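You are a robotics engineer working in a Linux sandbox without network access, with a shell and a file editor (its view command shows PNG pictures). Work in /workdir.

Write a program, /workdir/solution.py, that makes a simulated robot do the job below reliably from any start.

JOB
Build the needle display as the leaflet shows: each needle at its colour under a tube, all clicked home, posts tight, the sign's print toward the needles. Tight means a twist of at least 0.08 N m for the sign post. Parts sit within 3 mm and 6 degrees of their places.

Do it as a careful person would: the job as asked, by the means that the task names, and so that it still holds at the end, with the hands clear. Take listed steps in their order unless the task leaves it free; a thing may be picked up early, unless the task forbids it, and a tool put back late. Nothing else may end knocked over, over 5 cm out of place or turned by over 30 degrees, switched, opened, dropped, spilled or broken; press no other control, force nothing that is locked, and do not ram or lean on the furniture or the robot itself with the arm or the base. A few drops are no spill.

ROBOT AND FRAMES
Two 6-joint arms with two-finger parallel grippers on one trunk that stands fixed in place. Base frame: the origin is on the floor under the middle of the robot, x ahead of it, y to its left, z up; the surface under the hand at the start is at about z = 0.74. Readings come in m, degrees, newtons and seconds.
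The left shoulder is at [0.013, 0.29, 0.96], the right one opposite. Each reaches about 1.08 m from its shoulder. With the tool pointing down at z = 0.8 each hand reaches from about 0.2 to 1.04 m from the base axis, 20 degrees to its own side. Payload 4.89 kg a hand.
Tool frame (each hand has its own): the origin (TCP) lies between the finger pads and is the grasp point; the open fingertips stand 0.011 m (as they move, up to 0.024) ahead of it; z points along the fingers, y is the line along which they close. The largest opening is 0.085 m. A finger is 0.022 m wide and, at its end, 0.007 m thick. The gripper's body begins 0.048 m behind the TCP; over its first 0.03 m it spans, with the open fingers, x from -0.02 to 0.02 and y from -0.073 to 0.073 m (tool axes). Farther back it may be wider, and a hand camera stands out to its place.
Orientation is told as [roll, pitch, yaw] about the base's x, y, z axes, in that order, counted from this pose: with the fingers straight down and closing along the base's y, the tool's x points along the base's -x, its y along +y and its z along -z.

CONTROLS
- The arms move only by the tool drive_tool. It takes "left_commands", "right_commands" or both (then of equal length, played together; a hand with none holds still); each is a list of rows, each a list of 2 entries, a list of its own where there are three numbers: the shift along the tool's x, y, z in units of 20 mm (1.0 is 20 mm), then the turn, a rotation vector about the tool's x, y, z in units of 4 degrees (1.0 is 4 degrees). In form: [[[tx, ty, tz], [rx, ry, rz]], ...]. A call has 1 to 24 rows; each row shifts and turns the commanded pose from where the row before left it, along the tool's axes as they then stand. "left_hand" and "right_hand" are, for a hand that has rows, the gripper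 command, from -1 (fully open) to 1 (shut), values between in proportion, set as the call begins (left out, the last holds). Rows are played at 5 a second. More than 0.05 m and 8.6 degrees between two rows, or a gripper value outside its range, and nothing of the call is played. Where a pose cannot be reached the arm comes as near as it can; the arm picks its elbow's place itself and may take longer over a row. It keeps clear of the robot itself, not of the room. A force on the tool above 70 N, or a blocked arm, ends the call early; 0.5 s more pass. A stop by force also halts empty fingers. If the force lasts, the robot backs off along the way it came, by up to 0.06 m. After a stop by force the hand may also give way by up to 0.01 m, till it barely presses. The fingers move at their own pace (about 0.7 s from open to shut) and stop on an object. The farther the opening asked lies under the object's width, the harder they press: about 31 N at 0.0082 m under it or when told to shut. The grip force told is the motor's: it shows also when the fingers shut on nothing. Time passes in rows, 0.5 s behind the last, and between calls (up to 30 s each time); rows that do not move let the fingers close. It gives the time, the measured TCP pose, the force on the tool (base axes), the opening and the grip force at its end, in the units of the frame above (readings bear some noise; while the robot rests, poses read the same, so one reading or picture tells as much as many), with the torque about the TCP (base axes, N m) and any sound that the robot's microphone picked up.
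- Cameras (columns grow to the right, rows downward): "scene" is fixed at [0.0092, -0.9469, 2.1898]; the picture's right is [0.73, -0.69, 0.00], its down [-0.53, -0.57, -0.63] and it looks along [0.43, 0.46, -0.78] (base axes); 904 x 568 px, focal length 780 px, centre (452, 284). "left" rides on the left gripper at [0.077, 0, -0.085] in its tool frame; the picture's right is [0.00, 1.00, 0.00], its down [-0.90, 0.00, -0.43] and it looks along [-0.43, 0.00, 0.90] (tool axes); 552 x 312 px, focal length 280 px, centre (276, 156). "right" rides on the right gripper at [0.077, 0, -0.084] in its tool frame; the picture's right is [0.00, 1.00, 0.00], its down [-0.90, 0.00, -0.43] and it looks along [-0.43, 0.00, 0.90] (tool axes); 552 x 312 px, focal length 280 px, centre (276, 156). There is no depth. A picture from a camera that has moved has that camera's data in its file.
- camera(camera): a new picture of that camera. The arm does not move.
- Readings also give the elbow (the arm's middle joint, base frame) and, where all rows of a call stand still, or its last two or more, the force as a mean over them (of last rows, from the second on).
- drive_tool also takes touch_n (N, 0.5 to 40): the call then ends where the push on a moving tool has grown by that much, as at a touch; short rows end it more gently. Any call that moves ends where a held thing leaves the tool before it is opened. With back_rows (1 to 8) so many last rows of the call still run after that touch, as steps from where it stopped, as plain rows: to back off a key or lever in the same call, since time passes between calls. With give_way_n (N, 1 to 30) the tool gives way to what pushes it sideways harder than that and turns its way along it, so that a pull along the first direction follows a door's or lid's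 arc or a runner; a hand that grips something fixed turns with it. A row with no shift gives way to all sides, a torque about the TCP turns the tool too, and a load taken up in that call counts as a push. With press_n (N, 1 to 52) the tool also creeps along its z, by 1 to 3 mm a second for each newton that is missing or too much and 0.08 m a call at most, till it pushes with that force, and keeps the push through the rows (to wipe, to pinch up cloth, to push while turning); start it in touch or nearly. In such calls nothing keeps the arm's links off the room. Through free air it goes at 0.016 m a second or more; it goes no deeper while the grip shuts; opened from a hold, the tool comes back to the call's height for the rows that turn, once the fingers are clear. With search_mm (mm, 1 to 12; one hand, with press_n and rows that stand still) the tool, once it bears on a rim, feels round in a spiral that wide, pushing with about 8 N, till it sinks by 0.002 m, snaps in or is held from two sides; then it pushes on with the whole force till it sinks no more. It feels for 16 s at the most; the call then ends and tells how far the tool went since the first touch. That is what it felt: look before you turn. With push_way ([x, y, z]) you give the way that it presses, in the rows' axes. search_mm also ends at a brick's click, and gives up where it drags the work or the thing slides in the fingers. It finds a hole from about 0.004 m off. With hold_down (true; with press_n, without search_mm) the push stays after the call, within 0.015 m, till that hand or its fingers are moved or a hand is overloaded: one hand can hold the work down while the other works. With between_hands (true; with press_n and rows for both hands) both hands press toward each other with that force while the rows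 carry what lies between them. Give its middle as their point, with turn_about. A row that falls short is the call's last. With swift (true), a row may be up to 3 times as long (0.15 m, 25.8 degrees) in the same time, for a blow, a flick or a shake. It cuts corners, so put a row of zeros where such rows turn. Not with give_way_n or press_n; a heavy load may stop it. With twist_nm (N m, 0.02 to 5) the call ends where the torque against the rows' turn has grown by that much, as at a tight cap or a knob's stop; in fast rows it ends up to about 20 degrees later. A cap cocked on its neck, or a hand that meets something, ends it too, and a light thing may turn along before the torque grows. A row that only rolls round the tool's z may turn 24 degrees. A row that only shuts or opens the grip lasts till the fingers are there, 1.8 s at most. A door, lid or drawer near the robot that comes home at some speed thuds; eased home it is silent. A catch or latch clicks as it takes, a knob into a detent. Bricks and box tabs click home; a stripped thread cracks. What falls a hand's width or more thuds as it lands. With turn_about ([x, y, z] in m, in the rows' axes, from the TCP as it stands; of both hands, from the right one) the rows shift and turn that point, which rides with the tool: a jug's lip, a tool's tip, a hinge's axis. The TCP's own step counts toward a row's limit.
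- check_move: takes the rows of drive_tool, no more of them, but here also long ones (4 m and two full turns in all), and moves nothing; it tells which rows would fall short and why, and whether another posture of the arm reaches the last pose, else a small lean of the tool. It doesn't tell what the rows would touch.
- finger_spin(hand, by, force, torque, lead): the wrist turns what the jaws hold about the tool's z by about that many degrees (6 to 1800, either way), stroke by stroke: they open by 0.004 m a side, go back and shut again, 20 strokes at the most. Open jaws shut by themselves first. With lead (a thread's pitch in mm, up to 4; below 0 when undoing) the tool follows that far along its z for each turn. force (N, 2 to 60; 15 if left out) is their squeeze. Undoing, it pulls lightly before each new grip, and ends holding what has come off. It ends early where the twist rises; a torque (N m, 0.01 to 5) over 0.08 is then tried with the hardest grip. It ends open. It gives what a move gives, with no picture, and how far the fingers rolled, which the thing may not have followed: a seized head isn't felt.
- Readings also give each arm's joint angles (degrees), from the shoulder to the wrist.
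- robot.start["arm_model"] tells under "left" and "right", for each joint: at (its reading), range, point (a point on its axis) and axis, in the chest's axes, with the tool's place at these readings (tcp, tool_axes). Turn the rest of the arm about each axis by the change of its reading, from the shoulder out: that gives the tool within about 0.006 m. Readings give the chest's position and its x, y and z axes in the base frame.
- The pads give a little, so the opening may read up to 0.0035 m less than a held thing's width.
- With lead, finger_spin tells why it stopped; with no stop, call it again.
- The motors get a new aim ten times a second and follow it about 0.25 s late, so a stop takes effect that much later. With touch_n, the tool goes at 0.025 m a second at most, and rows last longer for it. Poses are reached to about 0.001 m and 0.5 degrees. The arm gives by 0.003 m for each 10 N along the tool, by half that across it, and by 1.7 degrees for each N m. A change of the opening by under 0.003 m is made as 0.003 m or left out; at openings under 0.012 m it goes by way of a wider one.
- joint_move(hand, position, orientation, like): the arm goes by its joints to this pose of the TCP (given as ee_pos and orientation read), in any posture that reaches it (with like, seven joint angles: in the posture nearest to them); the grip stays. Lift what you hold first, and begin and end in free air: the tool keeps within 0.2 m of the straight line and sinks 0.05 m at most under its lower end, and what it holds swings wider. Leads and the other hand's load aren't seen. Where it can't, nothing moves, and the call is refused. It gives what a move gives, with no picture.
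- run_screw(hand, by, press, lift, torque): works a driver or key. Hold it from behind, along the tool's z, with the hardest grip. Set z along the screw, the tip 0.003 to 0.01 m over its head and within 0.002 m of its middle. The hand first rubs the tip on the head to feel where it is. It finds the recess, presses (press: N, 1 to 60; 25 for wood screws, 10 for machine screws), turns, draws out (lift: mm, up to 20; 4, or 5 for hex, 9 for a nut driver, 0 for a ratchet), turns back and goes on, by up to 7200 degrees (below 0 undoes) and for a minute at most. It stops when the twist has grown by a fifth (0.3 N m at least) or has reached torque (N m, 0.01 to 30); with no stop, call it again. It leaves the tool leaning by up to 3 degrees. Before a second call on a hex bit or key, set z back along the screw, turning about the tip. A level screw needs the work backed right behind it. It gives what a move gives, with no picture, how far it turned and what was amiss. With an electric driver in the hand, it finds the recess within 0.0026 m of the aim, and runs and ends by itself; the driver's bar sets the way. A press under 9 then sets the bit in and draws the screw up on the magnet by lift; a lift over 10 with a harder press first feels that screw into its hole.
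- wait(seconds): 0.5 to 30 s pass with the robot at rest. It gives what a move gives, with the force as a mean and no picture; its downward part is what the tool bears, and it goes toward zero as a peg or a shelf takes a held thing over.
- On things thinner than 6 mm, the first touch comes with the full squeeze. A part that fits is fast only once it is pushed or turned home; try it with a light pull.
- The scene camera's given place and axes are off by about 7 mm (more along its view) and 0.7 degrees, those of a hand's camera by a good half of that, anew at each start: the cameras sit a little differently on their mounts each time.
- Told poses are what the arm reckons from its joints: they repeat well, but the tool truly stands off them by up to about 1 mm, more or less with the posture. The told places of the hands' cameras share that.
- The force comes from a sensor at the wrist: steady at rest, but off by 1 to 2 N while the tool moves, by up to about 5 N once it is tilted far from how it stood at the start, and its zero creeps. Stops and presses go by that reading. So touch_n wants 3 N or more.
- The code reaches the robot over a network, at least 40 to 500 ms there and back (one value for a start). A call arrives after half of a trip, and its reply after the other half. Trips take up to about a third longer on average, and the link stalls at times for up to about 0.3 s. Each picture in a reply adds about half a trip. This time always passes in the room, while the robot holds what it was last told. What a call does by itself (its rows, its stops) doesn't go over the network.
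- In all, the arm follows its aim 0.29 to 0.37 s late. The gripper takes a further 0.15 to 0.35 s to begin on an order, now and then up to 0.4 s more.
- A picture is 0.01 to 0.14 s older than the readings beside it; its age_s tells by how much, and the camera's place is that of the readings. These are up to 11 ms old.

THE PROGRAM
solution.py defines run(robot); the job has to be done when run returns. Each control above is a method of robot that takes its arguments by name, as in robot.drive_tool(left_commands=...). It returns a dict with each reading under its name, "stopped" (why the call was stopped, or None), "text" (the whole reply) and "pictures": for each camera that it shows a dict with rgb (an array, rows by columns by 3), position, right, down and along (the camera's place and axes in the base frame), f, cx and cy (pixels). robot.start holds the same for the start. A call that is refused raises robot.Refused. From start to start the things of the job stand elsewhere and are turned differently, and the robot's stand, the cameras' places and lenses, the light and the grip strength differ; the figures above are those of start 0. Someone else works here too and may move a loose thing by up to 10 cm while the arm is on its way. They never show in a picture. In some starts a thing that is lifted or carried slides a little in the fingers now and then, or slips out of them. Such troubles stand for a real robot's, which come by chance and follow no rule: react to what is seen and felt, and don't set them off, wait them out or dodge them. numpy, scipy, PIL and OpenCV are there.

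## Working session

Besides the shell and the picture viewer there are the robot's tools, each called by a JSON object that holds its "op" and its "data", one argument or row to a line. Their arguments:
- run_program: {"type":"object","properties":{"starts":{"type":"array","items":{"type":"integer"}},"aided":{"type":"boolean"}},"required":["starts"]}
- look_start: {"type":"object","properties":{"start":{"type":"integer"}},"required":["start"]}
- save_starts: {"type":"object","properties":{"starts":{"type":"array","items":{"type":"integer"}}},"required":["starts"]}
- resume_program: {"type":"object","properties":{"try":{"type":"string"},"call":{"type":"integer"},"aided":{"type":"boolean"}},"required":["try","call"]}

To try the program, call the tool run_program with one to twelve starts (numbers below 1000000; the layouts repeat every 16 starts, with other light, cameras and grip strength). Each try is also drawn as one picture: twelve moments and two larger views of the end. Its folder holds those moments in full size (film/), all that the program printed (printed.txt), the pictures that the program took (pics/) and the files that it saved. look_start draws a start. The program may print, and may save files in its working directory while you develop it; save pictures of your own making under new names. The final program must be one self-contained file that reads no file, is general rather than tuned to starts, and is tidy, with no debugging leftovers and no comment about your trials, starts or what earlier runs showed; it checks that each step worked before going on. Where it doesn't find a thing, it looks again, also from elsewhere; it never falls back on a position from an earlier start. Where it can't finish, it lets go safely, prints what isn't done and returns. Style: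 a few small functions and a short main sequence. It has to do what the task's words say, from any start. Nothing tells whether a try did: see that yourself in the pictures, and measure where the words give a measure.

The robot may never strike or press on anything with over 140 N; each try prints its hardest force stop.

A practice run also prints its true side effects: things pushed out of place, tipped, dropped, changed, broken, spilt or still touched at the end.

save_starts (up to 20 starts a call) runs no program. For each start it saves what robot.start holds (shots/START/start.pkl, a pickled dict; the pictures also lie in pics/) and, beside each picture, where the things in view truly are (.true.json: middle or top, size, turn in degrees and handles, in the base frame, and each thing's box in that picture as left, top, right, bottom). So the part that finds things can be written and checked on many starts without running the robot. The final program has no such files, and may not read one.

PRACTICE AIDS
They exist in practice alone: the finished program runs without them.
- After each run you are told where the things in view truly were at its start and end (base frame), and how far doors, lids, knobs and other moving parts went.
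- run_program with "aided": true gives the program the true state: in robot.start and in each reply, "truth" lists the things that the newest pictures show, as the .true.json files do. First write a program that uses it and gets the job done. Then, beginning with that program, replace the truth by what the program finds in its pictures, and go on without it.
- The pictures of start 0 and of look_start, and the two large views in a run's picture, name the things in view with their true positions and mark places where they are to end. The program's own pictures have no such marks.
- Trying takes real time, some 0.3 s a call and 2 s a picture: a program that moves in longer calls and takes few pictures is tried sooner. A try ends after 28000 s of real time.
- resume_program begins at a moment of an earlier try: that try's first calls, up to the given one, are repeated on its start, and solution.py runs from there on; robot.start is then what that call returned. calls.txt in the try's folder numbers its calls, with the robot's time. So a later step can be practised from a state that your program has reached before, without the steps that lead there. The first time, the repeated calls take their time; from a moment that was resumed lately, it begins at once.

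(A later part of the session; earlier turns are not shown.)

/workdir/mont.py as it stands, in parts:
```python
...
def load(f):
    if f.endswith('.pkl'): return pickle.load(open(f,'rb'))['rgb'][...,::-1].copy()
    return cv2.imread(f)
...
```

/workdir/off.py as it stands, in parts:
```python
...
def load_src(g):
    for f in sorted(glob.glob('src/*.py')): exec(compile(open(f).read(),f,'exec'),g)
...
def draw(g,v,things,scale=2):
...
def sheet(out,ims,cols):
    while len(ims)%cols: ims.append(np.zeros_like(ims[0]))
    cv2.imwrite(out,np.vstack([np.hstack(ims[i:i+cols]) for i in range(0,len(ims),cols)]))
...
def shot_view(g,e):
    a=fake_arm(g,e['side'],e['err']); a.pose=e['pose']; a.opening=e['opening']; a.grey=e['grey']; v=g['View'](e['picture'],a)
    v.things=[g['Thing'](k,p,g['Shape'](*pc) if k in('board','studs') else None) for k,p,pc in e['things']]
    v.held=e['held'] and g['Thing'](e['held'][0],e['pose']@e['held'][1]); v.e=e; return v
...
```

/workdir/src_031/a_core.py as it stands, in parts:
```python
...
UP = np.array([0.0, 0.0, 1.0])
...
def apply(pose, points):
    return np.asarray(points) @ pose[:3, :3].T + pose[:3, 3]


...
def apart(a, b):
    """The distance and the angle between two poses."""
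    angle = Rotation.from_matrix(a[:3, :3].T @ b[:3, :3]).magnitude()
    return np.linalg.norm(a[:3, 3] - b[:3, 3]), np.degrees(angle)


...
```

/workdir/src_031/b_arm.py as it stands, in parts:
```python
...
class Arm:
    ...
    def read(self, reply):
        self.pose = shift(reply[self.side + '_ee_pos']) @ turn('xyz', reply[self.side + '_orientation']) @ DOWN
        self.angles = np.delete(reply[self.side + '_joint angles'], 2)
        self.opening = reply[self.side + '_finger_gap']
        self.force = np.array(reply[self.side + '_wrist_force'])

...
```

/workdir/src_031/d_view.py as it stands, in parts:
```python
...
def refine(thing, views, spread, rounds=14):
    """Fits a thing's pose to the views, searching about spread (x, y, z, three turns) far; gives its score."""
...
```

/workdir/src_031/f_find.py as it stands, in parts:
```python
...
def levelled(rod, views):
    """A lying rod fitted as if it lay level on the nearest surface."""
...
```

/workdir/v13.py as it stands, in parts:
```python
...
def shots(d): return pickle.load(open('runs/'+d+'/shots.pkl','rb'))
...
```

```bash
cd /workdir; awk '/^#311 /,/^#336 /' runs/031_start112/log.txt | cut -c1-330; ls runs/031_start112
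```

```text
#311 choose pink_tube left insert from [606.0,-384.0,753.0] lie lean 45 w 24 merit 5.9
  base moved [-0.9,1.6] yaw 0.10
  close 0.59 moved [-3.0,2.7,2.6] 0.5deg err [0,0,3] tilt 90/90 
   #324 l t770 {'touch_n': 4} off [0.3,0.1,-1.3] 0.5deg F [-0.3,-0.5,1.8] T [0.13,0.2,0.05] gap 33.2 
   #325 l t772 ('grip', 0) off [0.0,0.0,0.2] 0.0deg F [-0.4,-0.4,1.9] T [0.11,0.18,0.05] gap 24.8 
  held err [1,6,1] tilt 0/11
   #331 l t788 {'touch_n': 4} off [-0.2,-0.6,13.8] 0.2deg F [-1.5,-0.1,0.3] T [0.1,-0.15,0.15] gap 24.8 row 16: TOUCH heard: pop
   #332 l t805 {'press_n': 20, 'search_mm': 3} off [0.4,4.0,-3.7] 1.6deg F [-0.5,-0.6,7.2] T [0.24,-0.15,0.12] gap 24.5  the left went: [-0.0004, 0.0039, -0.0016]
   #334 l t809 {'touch_n': 22} off [0.4,-0.9,17.5] 0.7deg F [0.3,-1.4,3.5] T [0.17,-0.07,0.08] gap 24.5 row 11: TOUCH heard: snap
  home [0.8,2.6,2.7]
   #335 l t810 ('grip', 0.0305) off [-0.5,1.1,-0.3] 0.7deg F [-1.9,-0.4,1.3] T [0.17,-0.17,0.16] gap 30.8 
#336 choose yellow_tube right lay_down from [825.0,-513.0,764.0] lie lean 90 w 22 merit 4.6
calls.txt
film
film.png
log.txt
pics
printed.txt
shots.pkl
solution.py
```

```bash
cd /workdir; awk '/^#281 /,/^#359 /' runs/031_start113/log.txt | cut -c1-330; awk '/^#736 /,0' runs/031_start113/log.txt | cut -c1-330
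```

```text
#281 choose pink_tube right insert from [785.0,-441.0,753.0] lie lean 45 w 24 merit 6.8
  base moved [-0.1,0.0] yaw -0.09
  close 0.58 moved [0.2,-0.0,0.1] 0.5deg err [1,1,0] tilt 90/90 
   #291 r t643 {'touch_n': 4} off [0.2,-0.1,1.2] 0.2deg F [0.8,-0.3,0.5] T [0.04,0.06,-0.05] gap 33.2 
   #292 r t645 ('grip', 0) off [0.0,0.0,0.1] 0.1deg F [0.9,0.1,0.9] T [-0.01,0.05,0.0] gap 24.8 
  held err [0,-0,-1] tilt 0/1
   #301 r t662 {'touch_n': 4} off [0.8,1.3,12.1] 0.3deg F [-0.1,1.1,3.0] T [-0.2,0.04,-0.01] gap 24.0 row 17: TOUCH
   #302 r t672 {'press_n': 20, 'search_mm': 3} off [0.8,1.7,-5.2] 5.3deg F [0.2,-0.5,4.4] T [-0.05,0.08,0.09] gap 24.0 row 3: SANK the right went: [0.0008, 0.0017, -0.0052]
   #303 r t675 {'touch_n': 22} off [0.3,0.0,19.1] 0.1deg F [-0.5,-0.3,5.0] T [-0.01,0.09,0.08] gap 24.0 row 11: TOUCH
   #304 r t692 {'press_n': 24, 'search_mm': 5} off [-2.9,-0.5,-0.5] 1.7deg F [15.0,2.9,9.0] T [0.12,-0.61,-0.01] gap 24.0  the right went: [-0.0027, -0.0002, -0.0004]
   #307 r t697 {'touch_n': 26} off [-0.1,-0.3,21.3] 0.4deg F [1.4,0.2,5.1] T [-0.08,0.05,0.04] gap 24.0 row 14: TOUCH
  !! NOT HOME [0.6,2.5,1.1]
  !! #308 insert the pink tube did not go into its seat
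  !! #308 fill the pink tube did not go into its seat
   #309 l t702 ('grip', 0.024) off [-0.8,-0.3,-0.2] 0.0deg F [1.0,0.6,0.2] T [-0.11,0.14,0.0] gap 24.0 
   #317 r t719 {'touch_n': 3} off [0.4,0.3,8.1] 0.3deg F [-1.0,1.1,2.7] T [-0.12,-0.08,-0.06] gap 24.0 row 17: TOUCH
   #318 r t720 ('grip', 0.03) off [-0.1,0.0,0.0] 0.0deg F [-1.7,0.8,1.4] T [-0.1,-0.07,-0.03] gap 30.0 
   #320 r t724 ('grip', 0.0852) off [0.0,0.0,0.2] 0.0deg F [-2.0,0.7,1.1] T [-0.07,-0.13,-0.02] gap 85.2 
   #339 l t751 ('grip', 0.0852) off [-0.1,0.1,0.0] 0.0deg F [0.5,0.9,-0.2] T [-0.14,0.05,0.01] gap 85.2 
#359 survey si67 tu69 tu66 tu66 tu65 tu63 tu51 po71 po66 [812.1,50.7]
#736 choose sign right insert from [621.0,-53.0,757.0] stand lean 25 w 20 merit 6.8
  base moved [0.1,0.0] yaw 0.34
  close 0.66 moved [-0.3,1.0,0.0] 0.0deg err [1,2,-0] tilt 0/0 
   #748 r t1785 {'touch_n': 4} off [-0.5,-0.1,-0.2] 0.3deg F [-0.9,0.2,1.5] T [0.0,-0.1,0.01] gap 29.2 
   #749 r t1786 ('grip', 0) off [0.0,0.0,0.0] 0.5deg F [-0.6,0.1,1.7] T [-0.06,-0.03,0.02] gap 20.0 
  held err [1,-2,0] tilt 0/1
   #758 r t1807 {'touch_n': 4} off [0.1,-0.3,22.7] 0.5deg F [0.2,0.5,2.3] T [-0.06,0.01,-0.02] gap 20.0 row 7: TOUCH
   #759 r t1808 {'touch_n': 4} off [0.2,-0.1,22.7] 0.5deg F [0.4,-0.3,3.1] T [0.0,0.06,0.0] gap 20.0 row 3: TOUCH
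   #760 r t1809 {'touch_n': 4} off [0.4,0.1,22.8] 0.5deg F [0.0,-0.4,3.3] T [0.2,0.03,0.04] gap 20.0 row 2: TOUCH
   #761 r t1810 {'touch_n': 4} off [0.4,0.1,22.8] 0.5deg F [0.8,0.6,2.4] T [0.13,0.06,-0.01] gap 20.0 row 2: TOUCH
   #762 r t1816 {'press_n': 10, 'search_mm': 3} off [0.7,-4.6,-8.4] 2.8deg F [0.9,-0.3,4.0] T [-0.16,0.08,0.03] gap 20.0 row 3: SANK the right went: [0.001, -0.0048, -0.0081]
   #763 r t1820 {'press_n': 10, 'search_mm': 5} off [-0.9,0.7,-8.0] 2.6deg F [0.5,1.3,4.4] T [-0.12,0.09,0.02] gap 20.0 row 3: SANK the right went: [-0.0009, 0.0007, -0.0079]
  home [0.2,-3.8,0.4]
   #764 r t1822 ('grip', 0.026000000000000002) off [0.0,-0.1,0.0] 0.0deg F [0.4,0.0,2.4] T [-0.1,0.02,-0.01] gap 26.4 
  inspected
```

```bash
cd /workdir; grep -n "pop" runs/*/log.txt | cut -c1-260 | head -40; for d in runs/031* runs/023* runs/020*; do echo $d $(grep -o "snap" $d/log.txt | wc -l) $(grep -o "heard: .*" $d/log.txt | sort | uniq -c | tr '\n' ';'); done; sed -n 325,337p runs/031_start112/calls.txt | cut -c1-250
```

```text
runs/016_start36/log.txt:131:   #352 r t1031 ('grip', 0.03) off [-0.6,1.5,-0.1] 0.1deg F [-2.3,3.7,2.4] T [-0.28,-0.01,-0.06] gap 29.5  heard: pop
runs/019_start71/log.txt:407:   #1365 r t2906 {'touch_n': 4} off [0.9,-0.3,10.7] 0.4deg F [4.3,-2.1,0.4] T [0.12,0.08,0.2] gap 15.7 row 3: TOUCH heard: pop
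runs/019_start74/log.txt:13:   #72 l t170 ('grip', 0.0187) off [0.0,0.0,0.1] 0.2deg F [0.9,0.5,-0.2] T [-0.06,0.09,-0.06] gap 18.9  heard: pop
runs/019_start74/log.txt:14:  !! #73 insert the orange needle popped out again
runs/019_start74/log.txt:15:  !! #73 fill the orange needle popped out again
runs/023_start97/log.txt:95:   #249 r t660 ('grip', 0.0308) off [-0.8,1.2,0.0] 0.1deg F [-1.9,1.7,-0.2] T [0.12,-0.12,-0.02] gap 30.0  heard: pop
runs/031_start112/log.txt:113:   #331 l t788 {'touch_n': 4} off [-0.2,-0.6,13.8] 0.2deg F [-1.5,-0.1,0.3] T [0.1,-0.15,0.15] gap 24.8 row 16: TOUCH heard: pop
runs/031_start110 14 14 heard: snap;
runs/031_start111 14 14 heard: snap;
runs/031_start112 14 1 heard: pop; 14 heard: snap;
runs/031_start113 14 14 heard: snap;
runs/031_start114 14 14 heard: snap;
runs/031_start115 14 14 heard: snap;
runs/023_start100 14 14 heard: snap;
runs/023_start101 14 14 heard: snap;
runs/023_start102 14 14 heard: snap;
runs/023_start105 13 13 heard: snap; 3 heard: thud;
runs/023_start106 14 14 heard: snap;
runs/023_start107 14 14 heard: snap;
runs/023_start109 14 14 heard: snap;
runs/023_start97 15 1 heard: pop; 15 heard: snap;
runs/020_start80 14 14 heard: snap;
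runs/020_start82 14 14 heard: snap;
runs/020_start83 14 14 heard: snap;
runs/020_start87 14 14 heard: snap;
runs/020_start88 14 14 heard: snap;
runs/020_start92 14 14 heard: snap;
325 771.6 s drive_tool
326 774.6 s drive_tool
327 780.6 s drive_tool
328 782.3 s drive_tool
329 783.3 s drive_tool
330 783.4 s camera
331 787.5 s drive_tool
332 805.0 s drive_tool
333 805.9 s drive_tool
334 808.7 s drive_tool
335 809.8 s drive_tool
336 811.5 s drive_tool
337 847.2 s drive_tool
```

```bash
cd /workdir; cat exp/e14.py; cat off.py wb.py; cat t36.py
```

```text
# practice only: drops the sign on the way, again and again
_go=go
def go(bench,arm,goal,opening=None):
    if arm.held and STATE.get('drop'):
        way=route(arm,goal,arm.opening,bench.things())
        if way:
            k=max(1,int(len(way)*STATE['rng'].uniform(0,.9))); arm.drive(way[:k]); STATE['drop']=False
            say('  !! #%d'%STATE['n'],'go DROP_%s_at_%s'%(arm.held.kind,r_((arm.pose@arm.held.pose)[:3,3],d=0)))
            arm.part_gone(); arm.drive(way[k:k+1] or [arm.pose],arm.opening+.01); arm.grip(0)
            raise Trouble('dropped on purpose')
    return _go(bench,arm,goal,opening)
def run(robot):
    spy=Spy(robot); bench=Bench(spy); STATE['rng']=np.random.default_rng(int(abs(robot.start['right_ee_pos'][0])*1e5)+2)
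    bench.fitted={n:v for n,v in SEATS.items() if n!='sign'}; bench.tight={'left post','right post'}
    for arm in bench.arms: arm.move(raised(arm.pose,.06))
    try:
        survey(bench,[0]); flip=shift(0,0,.034)@turn('x',180); sign=bench.loose[0]; sign.pose=sign.pose@flip; bench.released['sign']=sign.pose
        plan,_=choose(bench,['sign']); look_closely(bench,plan); plan.action(bench,plan,'sign'); bench.released['sign']=bench.released['sign']@flip
        for rnd in range(5):
            STATE['drop']=rnd>0
            for k in range(5):
                if worked(spy,survey,bench,SURVEY_HEADINGS[k]) and worked(spy,build,bench): say('  !! #0 run ROUND_OK_%d'%rnd); break
                for arm in bench.arms: worked(spy,free_hand,bench,arm)
            else: say('  !! #0 run ROUND_FAILED'); return
            if rnd==4: return
            del bench.fitted['sign']; bench.loose=[Thing('sign',bench.base@SEATS['sign'][1])]
            plan,_=choose(bench,['sign']); look_closely(bench,plan); pick_up(bench,plan); put_aside(bench,plan.arm)
    finally: pickle.dump(SHOTS,open('shots.pkl','wb'))
"""offline helpers"""
import pickle,json,glob,types,numpy as np,cv2
def raw_views(s,side):
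    """all pictures of this arm in order: list of dict(rgb,position,...)"""
    out=[]
    for f in sorted(glob.glob(f'sv/{s}/pics/*_{side}.json'))[1:]:
        j=json.load(open(f)); j['rgb']=cv2.imread(f[:-5]+'.png')[...,::-1].copy(); out.append(j)
    return out
def truth(s): return pickle.load(open(f'sv/{s}/cal.pkl','rb'))['truth']
def all_truth(s):
    T=list(truth(s))
    for f in sorted(glob.glob(f'sv/{s}/[nt]*.pkl')):
        for t in pickle.load(open(f,'rb'))['truth'] or []:
            if not any(t['name']==u['name'] and np.linalg.norm(np.subtract(t['centre'],u['centre']))<.004 for u in T): T.append(t)
    return T
def load_src(g):
    for f in sorted(glob.glob('src/*.py')): exec(compile(open(f).read(),f,'exec'),g)
def fake_arm(g,side,err=None): return types.SimpleNamespace(side=side,grey=None,opening=.085,camera_error=np.zeros(6) if err is None else err,pose=None)
def mkview(g,p,arm):
    T=np.eye(4); T[:3,:3]=np.stack([p['right'],p['down'],p['along']],1); T[:3,3]=p['position']
    C=np.eye(4); C[:3,:3]=np.array([[0,1,0],[-.9014,0,-.4329],[-.4329,0,.9014]]).T; C[:3,3]=[.077,0,-.085]
    arm.pose=T@np.linalg.inv(C); return g['View'](p,arm)
def views_of(g,s,side):
    err,base=pickle.load(open('sv/cal.pkl','rb'))[s,side]; arm=fake_arm(g,side,err)
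    return [mkview(g,p,arm) for p in raw_views(s,side)],base
def draw(g,v,things,scale=2):
    im=cv2.resize(np.clip(v.rgb*170,0,255).astype(np.uint8)[...,::-1],None,fx=scale,fy=scale,interpolation=cv2.INTER_CUBIC)
    for t in things:
        e=g['apply'](np.linalg.inv(t.pose),v.eye)
        for paint,(p,st,a,b) in t.shape.rims:
            m=((p-e)*a).sum(1)*((p-e)*b).sum(1)<0
            for q,d in zip(p[m],st[m]):
                u=(v.pixels(g['apply'](t.pose,[q-d*.25,q+d*.25]))+.5)*scale-.5
                if np.abs(u).max()<4000: cv2.line(im,tuple(np.int32(u[0]*8)),tuple(np.int32(u[1]*8)),(0,255,0),1,cv2.LINE_AA,3)
    return im
def sheet(out,ims,cols):
    while len(ims)%cols: ims.append(np.zeros_like(ims[0]))
    cv2.imwrite(out,np.vstack([np.hstack(ims[i:i+cols]) for i in range(0,len(ims),cols)]))
def survey_views(g,s):
    d=pickle.load(open(f'ns/{s}/survey.pkl','rb')); arms={k:fake_arm(g,k,e) for k,e in d['err'].items()}; V=[]
    for e in d['log'][:d['n']]:
        a=arms[e['side']]; a.pose=e['pose']; a.opening=e['opening']; V.append(g['View'](e['picture'],a))
    T=list(d['truth'])
    for e in d['log']:
        for t in e['truth'] or []:
            if not any(t['name']==u['name'] and np.linalg.norm(np.subtract(t['centre'],u['centre']))<.004 for u in T): T.append(t)
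    return V,T
def shot_view(g,e):
    a=fake_arm(g,e['side'],e['err']); a.pose=e['pose']; a.opening=e['opening']; a.grey=e['grey']; v=g['View'](e['picture'],a)
    v.things=[g['Thing'](k,p,g['Shape'](*pc) if k in('board','studs') else None) for k,p,pc in e['things']]
    v.held=e['held'] and g['Thing'](e['held'][0],e['pose']@e['held'][1]); v.e=e; return v
def run_surveys(g,d):
    """[(n, views, truth, fitted kinds)] for each finished survey of a run"""
    import re
    S=pickle.load(open(d+'/shots.pkl','rb')); out=[]
    L=open(d+'/log.txt').read(); prev={}
    for m in re.finditer(r'^#(\d+) survey',L,re.M): prev[int(m[1])]=max([0]+[int(x) for x in re.findall(r'!! #(\d+)',L[:m.start()])])
    for n in [int(m[1]) for m in re.finditer(r'^#(\d+) survey',open(d+'/log.txt').read(),re.M)]:
        E=[e for e in S if e['n']<=n][-(36 if out and n-prev[n]>80 else 18 if out else 24):]
        for e in E: e['err']=[f['err'] for f in S if f['side']==e['side']][-1]
        T=[]
        for e in E:
            for t in e['truth']:
                if not any(t['name']==u['name'] and np.linalg.norm(np.subtract(t['centre'],u['centre']))<.004 for u in T): T.append(t)
        after=([e for e in S if e['n']>n] or [E[-1]])[0]
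        out.append((n,E,T,after))
    return out
from off import *
G=globals(); load_src(G)
import sys,time
np.set_printoptions(precision=3,suppress=True,linewidth=170)
def load_bench(f,s):
    class Rb: start=pickle.load(open(f'shots/{s%16}/start.pkl','rb'))
    b=Bench(Rb); F,L,P,b.base,b.bare,b.fitted=pickle.load(open(f,'rb'))
    b.fixtures=[Thing(k,p,Shape(*pc) if k in('board','studs') else None) for k,p,pc in F]; b.loose=[Thing(*t) for t in L]; b.pegs=[Thing(*t) for t in P]
    return b
def why(arm,pose,opening,things):
    a=arm.joints(pose)
    if a is None: return 'unreach'
    tool,links=arm.skeleton(a); hand=hand_spheres(opening); links=np.vstack([np.linspace(*links[:2],6),links[2:]])
    S=np.concatenate([np.c_[apply(tool,hand[:,:3]),hand[:,3]],np.c_[links,np.full(len(links),.062)]])
    o=[((t.distance(S[:,:3])-S[:,3]).min(),t.kind,(t.distance(S[:,:3])-S[:,3]).argmin()) for t in things]+[((S[:,2]-TABLE-S[:,3]).min(),'table',(S[:,2]-S[:,3]).argmin())]
    return ' '.join('%s %.0f %s'%(k,1000*d,hand[i].round(3).tolist() if i<len(hand) else 'link%d'%(i-len(hand))) for d,k,i in sorted(o)[:3])
from off import *
G=globals(); load_src(G)
import sys
d,lo,hi=sys.argv[1],int(sys.argv[2]),int(sys.argv[3])
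S=pickle.load(open('runs/'+d+'/shots.pkl','rb')); ims=[]
for e in S:
    if lo<=e['n']<=hi:
        v=shot_view(G,e); ims.append(draw(G,v,[t for t in v.things if t.kind in sys.argv[4:]],1)); cv2.putText(ims[-1],str(e['n']),(5,20),0,.6,(0,255,255),2)
sheet('view/x.png',ims,3); print(len(ims))
```

```bash
cd /workdir; export OMP_NUM_THREADS=1; cat > t38.py <<'E'
# replays close fits of lying rods: free fit vs level fit vs truth
from off import *
G=globals(); load_src(G)
import sys,re
for d in sys.argv[1:]:
    S=pickle.load(open(d+'/shots.pkl','rb')); L=open(d+'/log.txt').read()
    for m in re.finditer(r'^#(\d+) choose (\w+) (\w+) (\w+) from (\S+) lie',L,re.M):
        n=int(m[1]); E=[e for e in S if e['n']>n][:3]; E=E[1:3] if m[4]=='insert' else E[:2]
        if len(E)<2 or 'sign' in m[2]: continue
        V=[shot_view(G,e) for e in E]; a=np.array(eval(m[5]))/1000
        c=[t for t in V[0].things if np.linalg.norm(t.anchor-a)<.002]
        if not c: continue
        rod=c[0]; T=[t for e in E for t in e['truth'] if {'post':'sign post'}.get(rod.kind,rod.kind) in t['name']]
        mid=lambda r:apply(r.pose,r.shape.length/2*UP)
        if not T: continue
        t=min(T,key=lambda t:np.linalg.norm(mid(rod)-t['centre']))
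        if np.linalg.norm(mid(rod)-t['centre'])>.02: continue
        refine(rod,V,[.002]*3+[5]*3); level=levelled(rod,V)
        raw=apart(level.pose,rod.pose); ax=np.degrees(np.arccos(np.clip(level.pose[:3,2]@rod.pose[:3,2],-1,1)))
        er=lambda r:np.round((mid(r)-t['centre'])*1000,1).tolist()
        print(d[-8:],n,rod.kind,'tilt',t['tilt'],'z %.0f'%(1000*t['centre'][2]),'| free %.2f'%rod.score,er(rod),'%.1f'%np.degrees(np.arccos(rod.pose[2,2])),'| level %.2f'%level.score,er(level),'| apart %.1fmm %.1f axis %.1f'%(1000*raw[0],raw[1],ax),flush=True)
E
(python3 t38.py runs/031_start11[012] > /tmp/a.txt 2>&1 & python3 t38.py runs/031_start11[345] > /tmp/b.txt 2>&1; wait); cat /tmp/a.txt /tmp/b.txt
```

```text
start110 222 tube tilt 90 z 752 | free 0.56 [-1.8, -0.5, 0.1] 89.2 | level 0.56 [-1.6, -0.5, 0.2] | apart 0.7mm 2.5 axis 0.9
start110 238 tube tilt 90 z 752 | free 0.60 [-2.2, -0.3, 0.6] 90.4 | level 0.60 [-2.2, -0.3, 0.2] | apart 0.7mm 1.4 axis 0.4
start110 265 tube tilt 90 z 752 | free 0.54 [-0.6, -0.6, 0.3] 89.4 | level 0.54 [-0.7, -0.6, 0.2] | apart 0.4mm 1.6 axis 0.7
start110 282 tube tilt 90 z 752 | free 0.59 [-1.0, -0.1, 0.6] 89.6 | level 0.58 [-0.9, -0.2, 0.2] | apart 0.1mm 2.1 axis 0.5
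start110 306 tube tilt 90 z 764 | free 0.64 [-1.5, 0.4, -0.7] 88.2 | level 0.63 [-1.7, 0.4, 0.2] | apart 2.1mm 2.4 axis 1.8
start110 325 tube tilt 90 z 752 | free 0.61 [-1.6, -0.7, -0.1] 89.0 | level 0.60 [-1.4, -0.6, 0.2] | apart 0.9mm 1.6 axis 1.0
start110 349 tube tilt 90 z 752 | free 0.62 [-0.8, -0.4, 1.1] 90.1 | level 0.60 [-0.6, -0.7, 0.2] | apart 1.1mm 2.4 axis 0.4
start110 411 tube tilt 90 z 752 | free 0.61 [-1.8, -1.3, 0.8] 90.4 | level 0.61 [-1.7, -1.3, 0.2] | apart 0.9mm 0.4 axis 0.4
start110 518 tube tilt 90 z 752 | free 0.62 [-1.6, -1.3, 0.6] 90.2 | level 0.61 [-1.5, -1.4, 0.2] | apart 0.6mm 1.3 axis 0.3
start110 550 tube tilt 90 z 752 | free 0.64 [0.3, -0.7, -0.0] 89.1 | level 0.64 [0.2, -0.7, 0.2] | apart 0.9mm 2.5 axis 1.1
start110 565 tube tilt 90 z 752 | free 0.62 [-1.1, -1.0, 0.2] 88.8 | level 0.61 [-1.2, -1.1, 0.2] | apart 0.8mm 6.3 axis 1.2
start110 586 tube tilt 90 z 752 | free 0.66 [0.2, -0.2, -0.1] 89.3 | level 0.66 [0.0, -0.1, 0.2] | apart 0.8mm 1.8 axis 0.7
start110 605 tube tilt 90 z 752 | free 0.61 [-1.1, -0.2, 0.8] 90.0 | level 0.61 [-0.9, -0.2, 0.2] | apart 0.6mm 4.0 axis 0.1
start110 666 tube tilt 90 z 752 | free 0.55 [-2.0, -1.0, 0.6] 90.2 | level 0.55 [-1.9, -0.9, 0.2] | apart 0.5mm 1.7 axis 0.2
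start110 688 tube tilt 90 z 752 | free 0.60 [-1.6, -0.1, 0.6] 90.2 | level 0.60 [-1.5, -0.1, 0.2] | apart 0.6mm 0.3 axis 0.3
start111 251 tube tilt 90 z 752 | free 0.64 [-0.7, -0.5, 0.5] 89.7 | level 0.64 [-0.6, -0.4, 0.2] | apart 0.2mm 2.8 axis 0.3
start111 271 tube tilt 90 z 752 | free 0.63 [-0.4, -0.5, 0.8] 91.5 | level 0.62 [-0.3, -0.4, 0.2] | apart 1.7mm 2.4 axis 1.6
start111 291 tube tilt 90 z 752 | free 0.61 [-0.2, 0.1, -0.8] 88.6 | level 0.59 [-0.4, -0.2, 0.2] | apart 2.0mm 6.7 axis 1.4
start111 311 tube tilt 90 z 752 | free 0.62 [-1.0, -0.2, 1.4] 89.8 | level 0.60 [-1.0, -0.5, 0.2] | apart 1.0mm 9.2 axis 0.2
start111 330 tube tilt 90 z 764 | free 0.62 [-1.3, -0.2, 2.1] 91.5 | level 0.58 [-0.2, 1.0, 0.2] | apart 4.2mm 2.8 axis 2.7
start112 245 green tilt 91 z 770 | free 0.55 [-0.2, 1.1, 0.7] 91.8 | level 0.53 [-0.5, 1.1, 1.0] | apart 0.7mm 7.3 axis 1.8
start112 262 green tilt 91 z 746 | free 0.53 [-0.5, 1.4, 1.6] 91.8 | level 0.48 [-0.3, 1.1, 0.0] | apart 2.5mm 9.5 axis 1.8
start112 286 tube tilt 90 z 752 | free 0.62 [1.1, -0.9, 0.5] 87.9 | level 0.60 [1.1, -0.9, 0.2] | apart 1.1mm 3.2 axis 2.2
start112 311 tube tilt 90 z 752 | free 0.59 [0.1, 0.4, 2.7] 89.7 | level 0.53 [0.9, 0.2, 0.2] | apart 2.4mm 6.7 axis 0.4
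start112 336 tube tilt 91 z 764 | free 0.59 [0.2, -1.1, 1.5] 92.4 | level 0.56 [0.6, -1.0, 0.2] | apart 2.9mm 2.6 axis 2.4
start112 355 tube tilt 90 z 752 | free 0.63 [0.5, -1.8, 0.6] 89.7 | level 0.63 [0.5, -1.9, 0.2] | apart 0.3mm 1.6 axis 0.3
start112 383 tube tilt 90 z 764 | free 0.64 [1.3, -1.3, 1.9] 90.9 | level 0.61 [1.3, -1.6, 0.2] | apart 2.3mm 1.1 axis 0.9
start112 398 tube tilt 90 z 752 | free 0.60 [1.0, -1.2, 0.9] 89.7 | level 0.60 [1.0, -1.0, 0.2] | apart 0.5mm 0.3 axis 0.3
start112 427 tube tilt 90 z 752 | free 0.54 [1.5, -1.2, 0.9] 90.1 | level 0.53 [1.8, -1.1, 0.2] | apart 0.9mm 1.1 axis 0.1
start112 484 tube tilt 90 z 752 | free 0.55 [1.3, -1.2, -0.1] 89.1 | level 0.54 [1.1, -1.3, 0.2] | apart 1.1mm 4.1 axis 1.1
start112 502 tube tilt 90 z 752 | free 0.60 [0.7, -2.1, 1.1] 90.9 | level 0.60 [0.8, -2.0, 0.2] | apart 1.5mm 1.9 axis 0.9
start112 522 tube tilt 90 z 752 | free 0.67 [2.5, -1.5, 0.9] 89.3 | level 0.66 [3.0, -1.5, 0.2] | apart 0.6mm 5.3 axis 0.7
start112 539 tube tilt 90 z 752 | free 0.63 [1.5, -1.7, 0.7] 90.0 | level 0.62 [1.6, -1.6, 0.2] | apart 0.6mm 1.7 axis 0.2
start112 562 tube tilt 90 z 752 | free 0.60 [1.8, -0.9, 1.5] 91.8 | level 0.58 [2.2, -0.6, 0.2] | apart 2.6mm 7.1 axis 1.9
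start112 575 tube tilt 90 z 752 | free 0.60 [1.2, -1.0, 1.1] 90.4 | level 0.59 [1.2, -0.8, 0.2] | apart 1.2mm 1.9 axis 0.4
start113 281 tube tilt 90 z 752 | free 0.59 [0.4, 0.5, 1.1] 89.6 | level 0.58 [0.6, 0.6, 0.2] | apart 0.6mm 1.6 axis 0.6
start113 391 tube tilt 101 z 759 | free 0.57 [1.0, 0.9, 1.1] 101.4 | level 0.40 [0.3, 0.2, -6.8] | apart 15.3mm 11.7 axis 11.4
start113 412 tube tilt 90 z 764 | free 0.59 [2.0, 0.3, -0.8] 88.6 | level 0.59 [1.6, 0.7, 0.2] | apart 2.3mm 6.7 axis 1.8
start113 426 tube tilt 90 z 752 | free 0.57 [1.3, 0.9, 0.7] 90.7 | level 0.57 [1.3, 0.8, 0.2] | apart 1.0mm 6.5 axis 0.7
start113 453 tube tilt 89 z 764 | free 0.64 [0.4, -0.0, 1.3] 89.0 | level 0.63 [0.9, -0.1, 0.2] | apart 0.4mm 2.3 axis 1.3
start113 469 tube tilt 90 z 752 | free 0.58 [1.1, 0.1, 1.0] 89.7 | level 0.57 [1.2, 0.1, 0.2] | apart 0.6mm 2.6 axis 0.4
start113 492 tube tilt 90 z 764 | free 0.64 [0.6, 1.5, 0.5] 89.4 | level 0.64 [0.7, 1.5, 0.2] | apart 0.2mm 3.5 axis 0.6
start113 506 tube tilt 90 z 752 | free 0.59 [0.5, 0.4, 0.3] 89.5 | level 0.59 [0.6, 0.4, 0.2] | apart 0.3mm 1.6 axis 0.5
start113 528 tube tilt 101 z 759 | free 0.58 [0.8, 0.1, 1.4] 100.9 | level 0.42 [2.0, 0.5, -6.8] | apart 15.3mm 11.1 axis 10.9
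start113 548 tube tilt 90 z 752 | free 0.58 [0.5, 0.9, 1.0] 89.5 | level 0.58 [0.7, 1.0, 0.2] | apart 0.5mm 6.8 axis 0.5
start114 226 tube tilt 90 z 752 | free 0.60 [0.8, 0.2, 1.1] 90.4 | level 0.59 [1.1, 0.2, 0.2] | apart 1.3mm 2.1 axis 0.5
start114 248 tube tilt 78 z 760 | free 0.64 [1.1, 0.3, 1.1] 78.2 | level 0.47 [1.8, 1.0, 4.2] | apart 10.9mm 11.9 axis 11.8
start114 271 tube tilt 104 z 761 | free 0.62 [1.5, 0.0, 0.5] 105.6 | level 0.51 [3.3, 4.5, -8.8] | apart 21.6mm 17.3 axis 17.2
start114 290 tube tilt 90 z 752 | free 0.62 [0.9, -0.4, 0.4] 88.7 | level 0.61 [0.8, -0.4, 0.2] | apart 0.7mm 4.5 axis 1.4
start114 313 tube tilt 90 z 752 | free 0.56 [1.7, -0.7, 1.1] 88.9 | level 0.54 [1.6, -0.7, 0.2] | apart 0.2mm 4.2 axis 1.1
start114 331 tube tilt 90 z 752 | free 0.62 [1.3, -0.0, 0.8] 88.6 | level 0.61 [1.3, 0.1, 0.2] | apart 0.4mm 1.9 axis 1.5
start114 350 tube tilt 90 z 752 | free 0.49 [1.5, -1.0, -0.5] 89.9 | level 0.49 [1.2, -0.7, 0.2] | apart 1.2mm 3.9 axis 0.7
start114 369 tube tilt 90 z 752 | free 0.63 [0.8, -0.6, -0.1] 88.9 | level 0.62 [0.8, -0.6, 0.2] | apart 1.0mm 4.3 axis 1.1
start114 391 tube tilt 90 z 752 | free 0.60 [0.6, 0.3, 0.3] 89.4 | level 0.60 [0.7, 0.2, 0.2] | apart 0.3mm 1.3 axis 0.7
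start114 408 tube tilt 90 z 752 | free 0.63 [0.8, -0.4, -0.3] 89.0 | level 0.63 [0.8, -0.5, 0.2] | apart 1.2mm 1.8 axis 1.0
start115 199 tube tilt 76 z 761 | free 0.64 [0.4, -0.8, 0.7] 74.3 | level 0.41 [-0.8, -0.1, 3.2] | apart 13.1mm 15.9 axis 15.9
start115 225 tube tilt 90 z 752 | free 0.59 [0.9, -0.5, 0.5] 90.2 | level 0.59 [1.0, -0.5, 0.2] | apart 0.4mm 1.4 axis 0.2
start115 248 tube tilt 90 z 752 | free 0.61 [1.7, -0.1, 0.8] 90.6 | level 0.60 [1.7, -0.3, 0.2] | apart 1.0mm 7.9 axis 0.6
start115 271 tube tilt 90 z 752 | free 0.57 [1.3, -0.6, 0.3] 89.5 | level 0.57 [1.2, -0.7, 0.2] | apart 0.5mm 4.7 axis 0.7
start115 292 tube tilt 90 z 752 | free 0.60 [0.9, -0.8, -0.2] 89.6 | level 0.60 [1.0, -0.8, 0.2] | apart 0.6mm 0.7 axis 0.4
start115 318 tube tilt 90 z 764 | free 0.71 [2.0, -0.6, 1.7] 89.4 | level 0.70 [2.8, -1.0, 0.2] | apart 1.3mm 5.0 axis 0.6
start115 335 tube tilt 90 z 752 | free 0.58 [1.3, 0.0, 0.3] 89.5 | level 0.58 [1.2, 0.0, 0.2] | apart 0.3mm 1.1 axis 0.5
start115 358 tube tilt 90 z 752 | free 0.60 [1.2, -0.8, -0.7] 88.7 | level 0.59 [0.9, -0.2, 0.2] | apart 2.1mm 1.8 axis 1.5
start115 378 tube tilt 90 z 752 | free 0.58 [1.2, -1.0, 0.8] 89.5 | level 0.58 [1.3, -0.8, 0.2] | apart 0.3mm 4.6 axis 0.5
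```

```bash
cd /workdir; export OMP_NUM_THREADS=1; cat > t39.py <<'E'
from off import *
G=globals(); load_src(G)
import sys
ims=[]
for d in sys.argv[1:]:
    d,ns=d.split(':'); S=pickle.load(open('runs/'+d+'/shots.pkl','rb'))
    for e in S:
        if e['held'] and str(e['n']) in ns.split(','):
            v=shot_view(G,e); ims.append(draw(G,v,[v.held],2)[:,252:852]); cv2.putText(ims[-1],str(e['n']),(5,20),0,.6,(0,255,255),2)
    print([e['n'] for e in S if e['held']])
sheet('view/x.png',ims,3); print(len(ims))
E
python3 t39.py 031_start112:305,306,307,330,375,376,377,374,373
```

```text
[71, 94, 114, 134, 200, 219, 241, 278, 307, 330, 376, 421, 518, 558, 589, 617, 697, 784]
3
```

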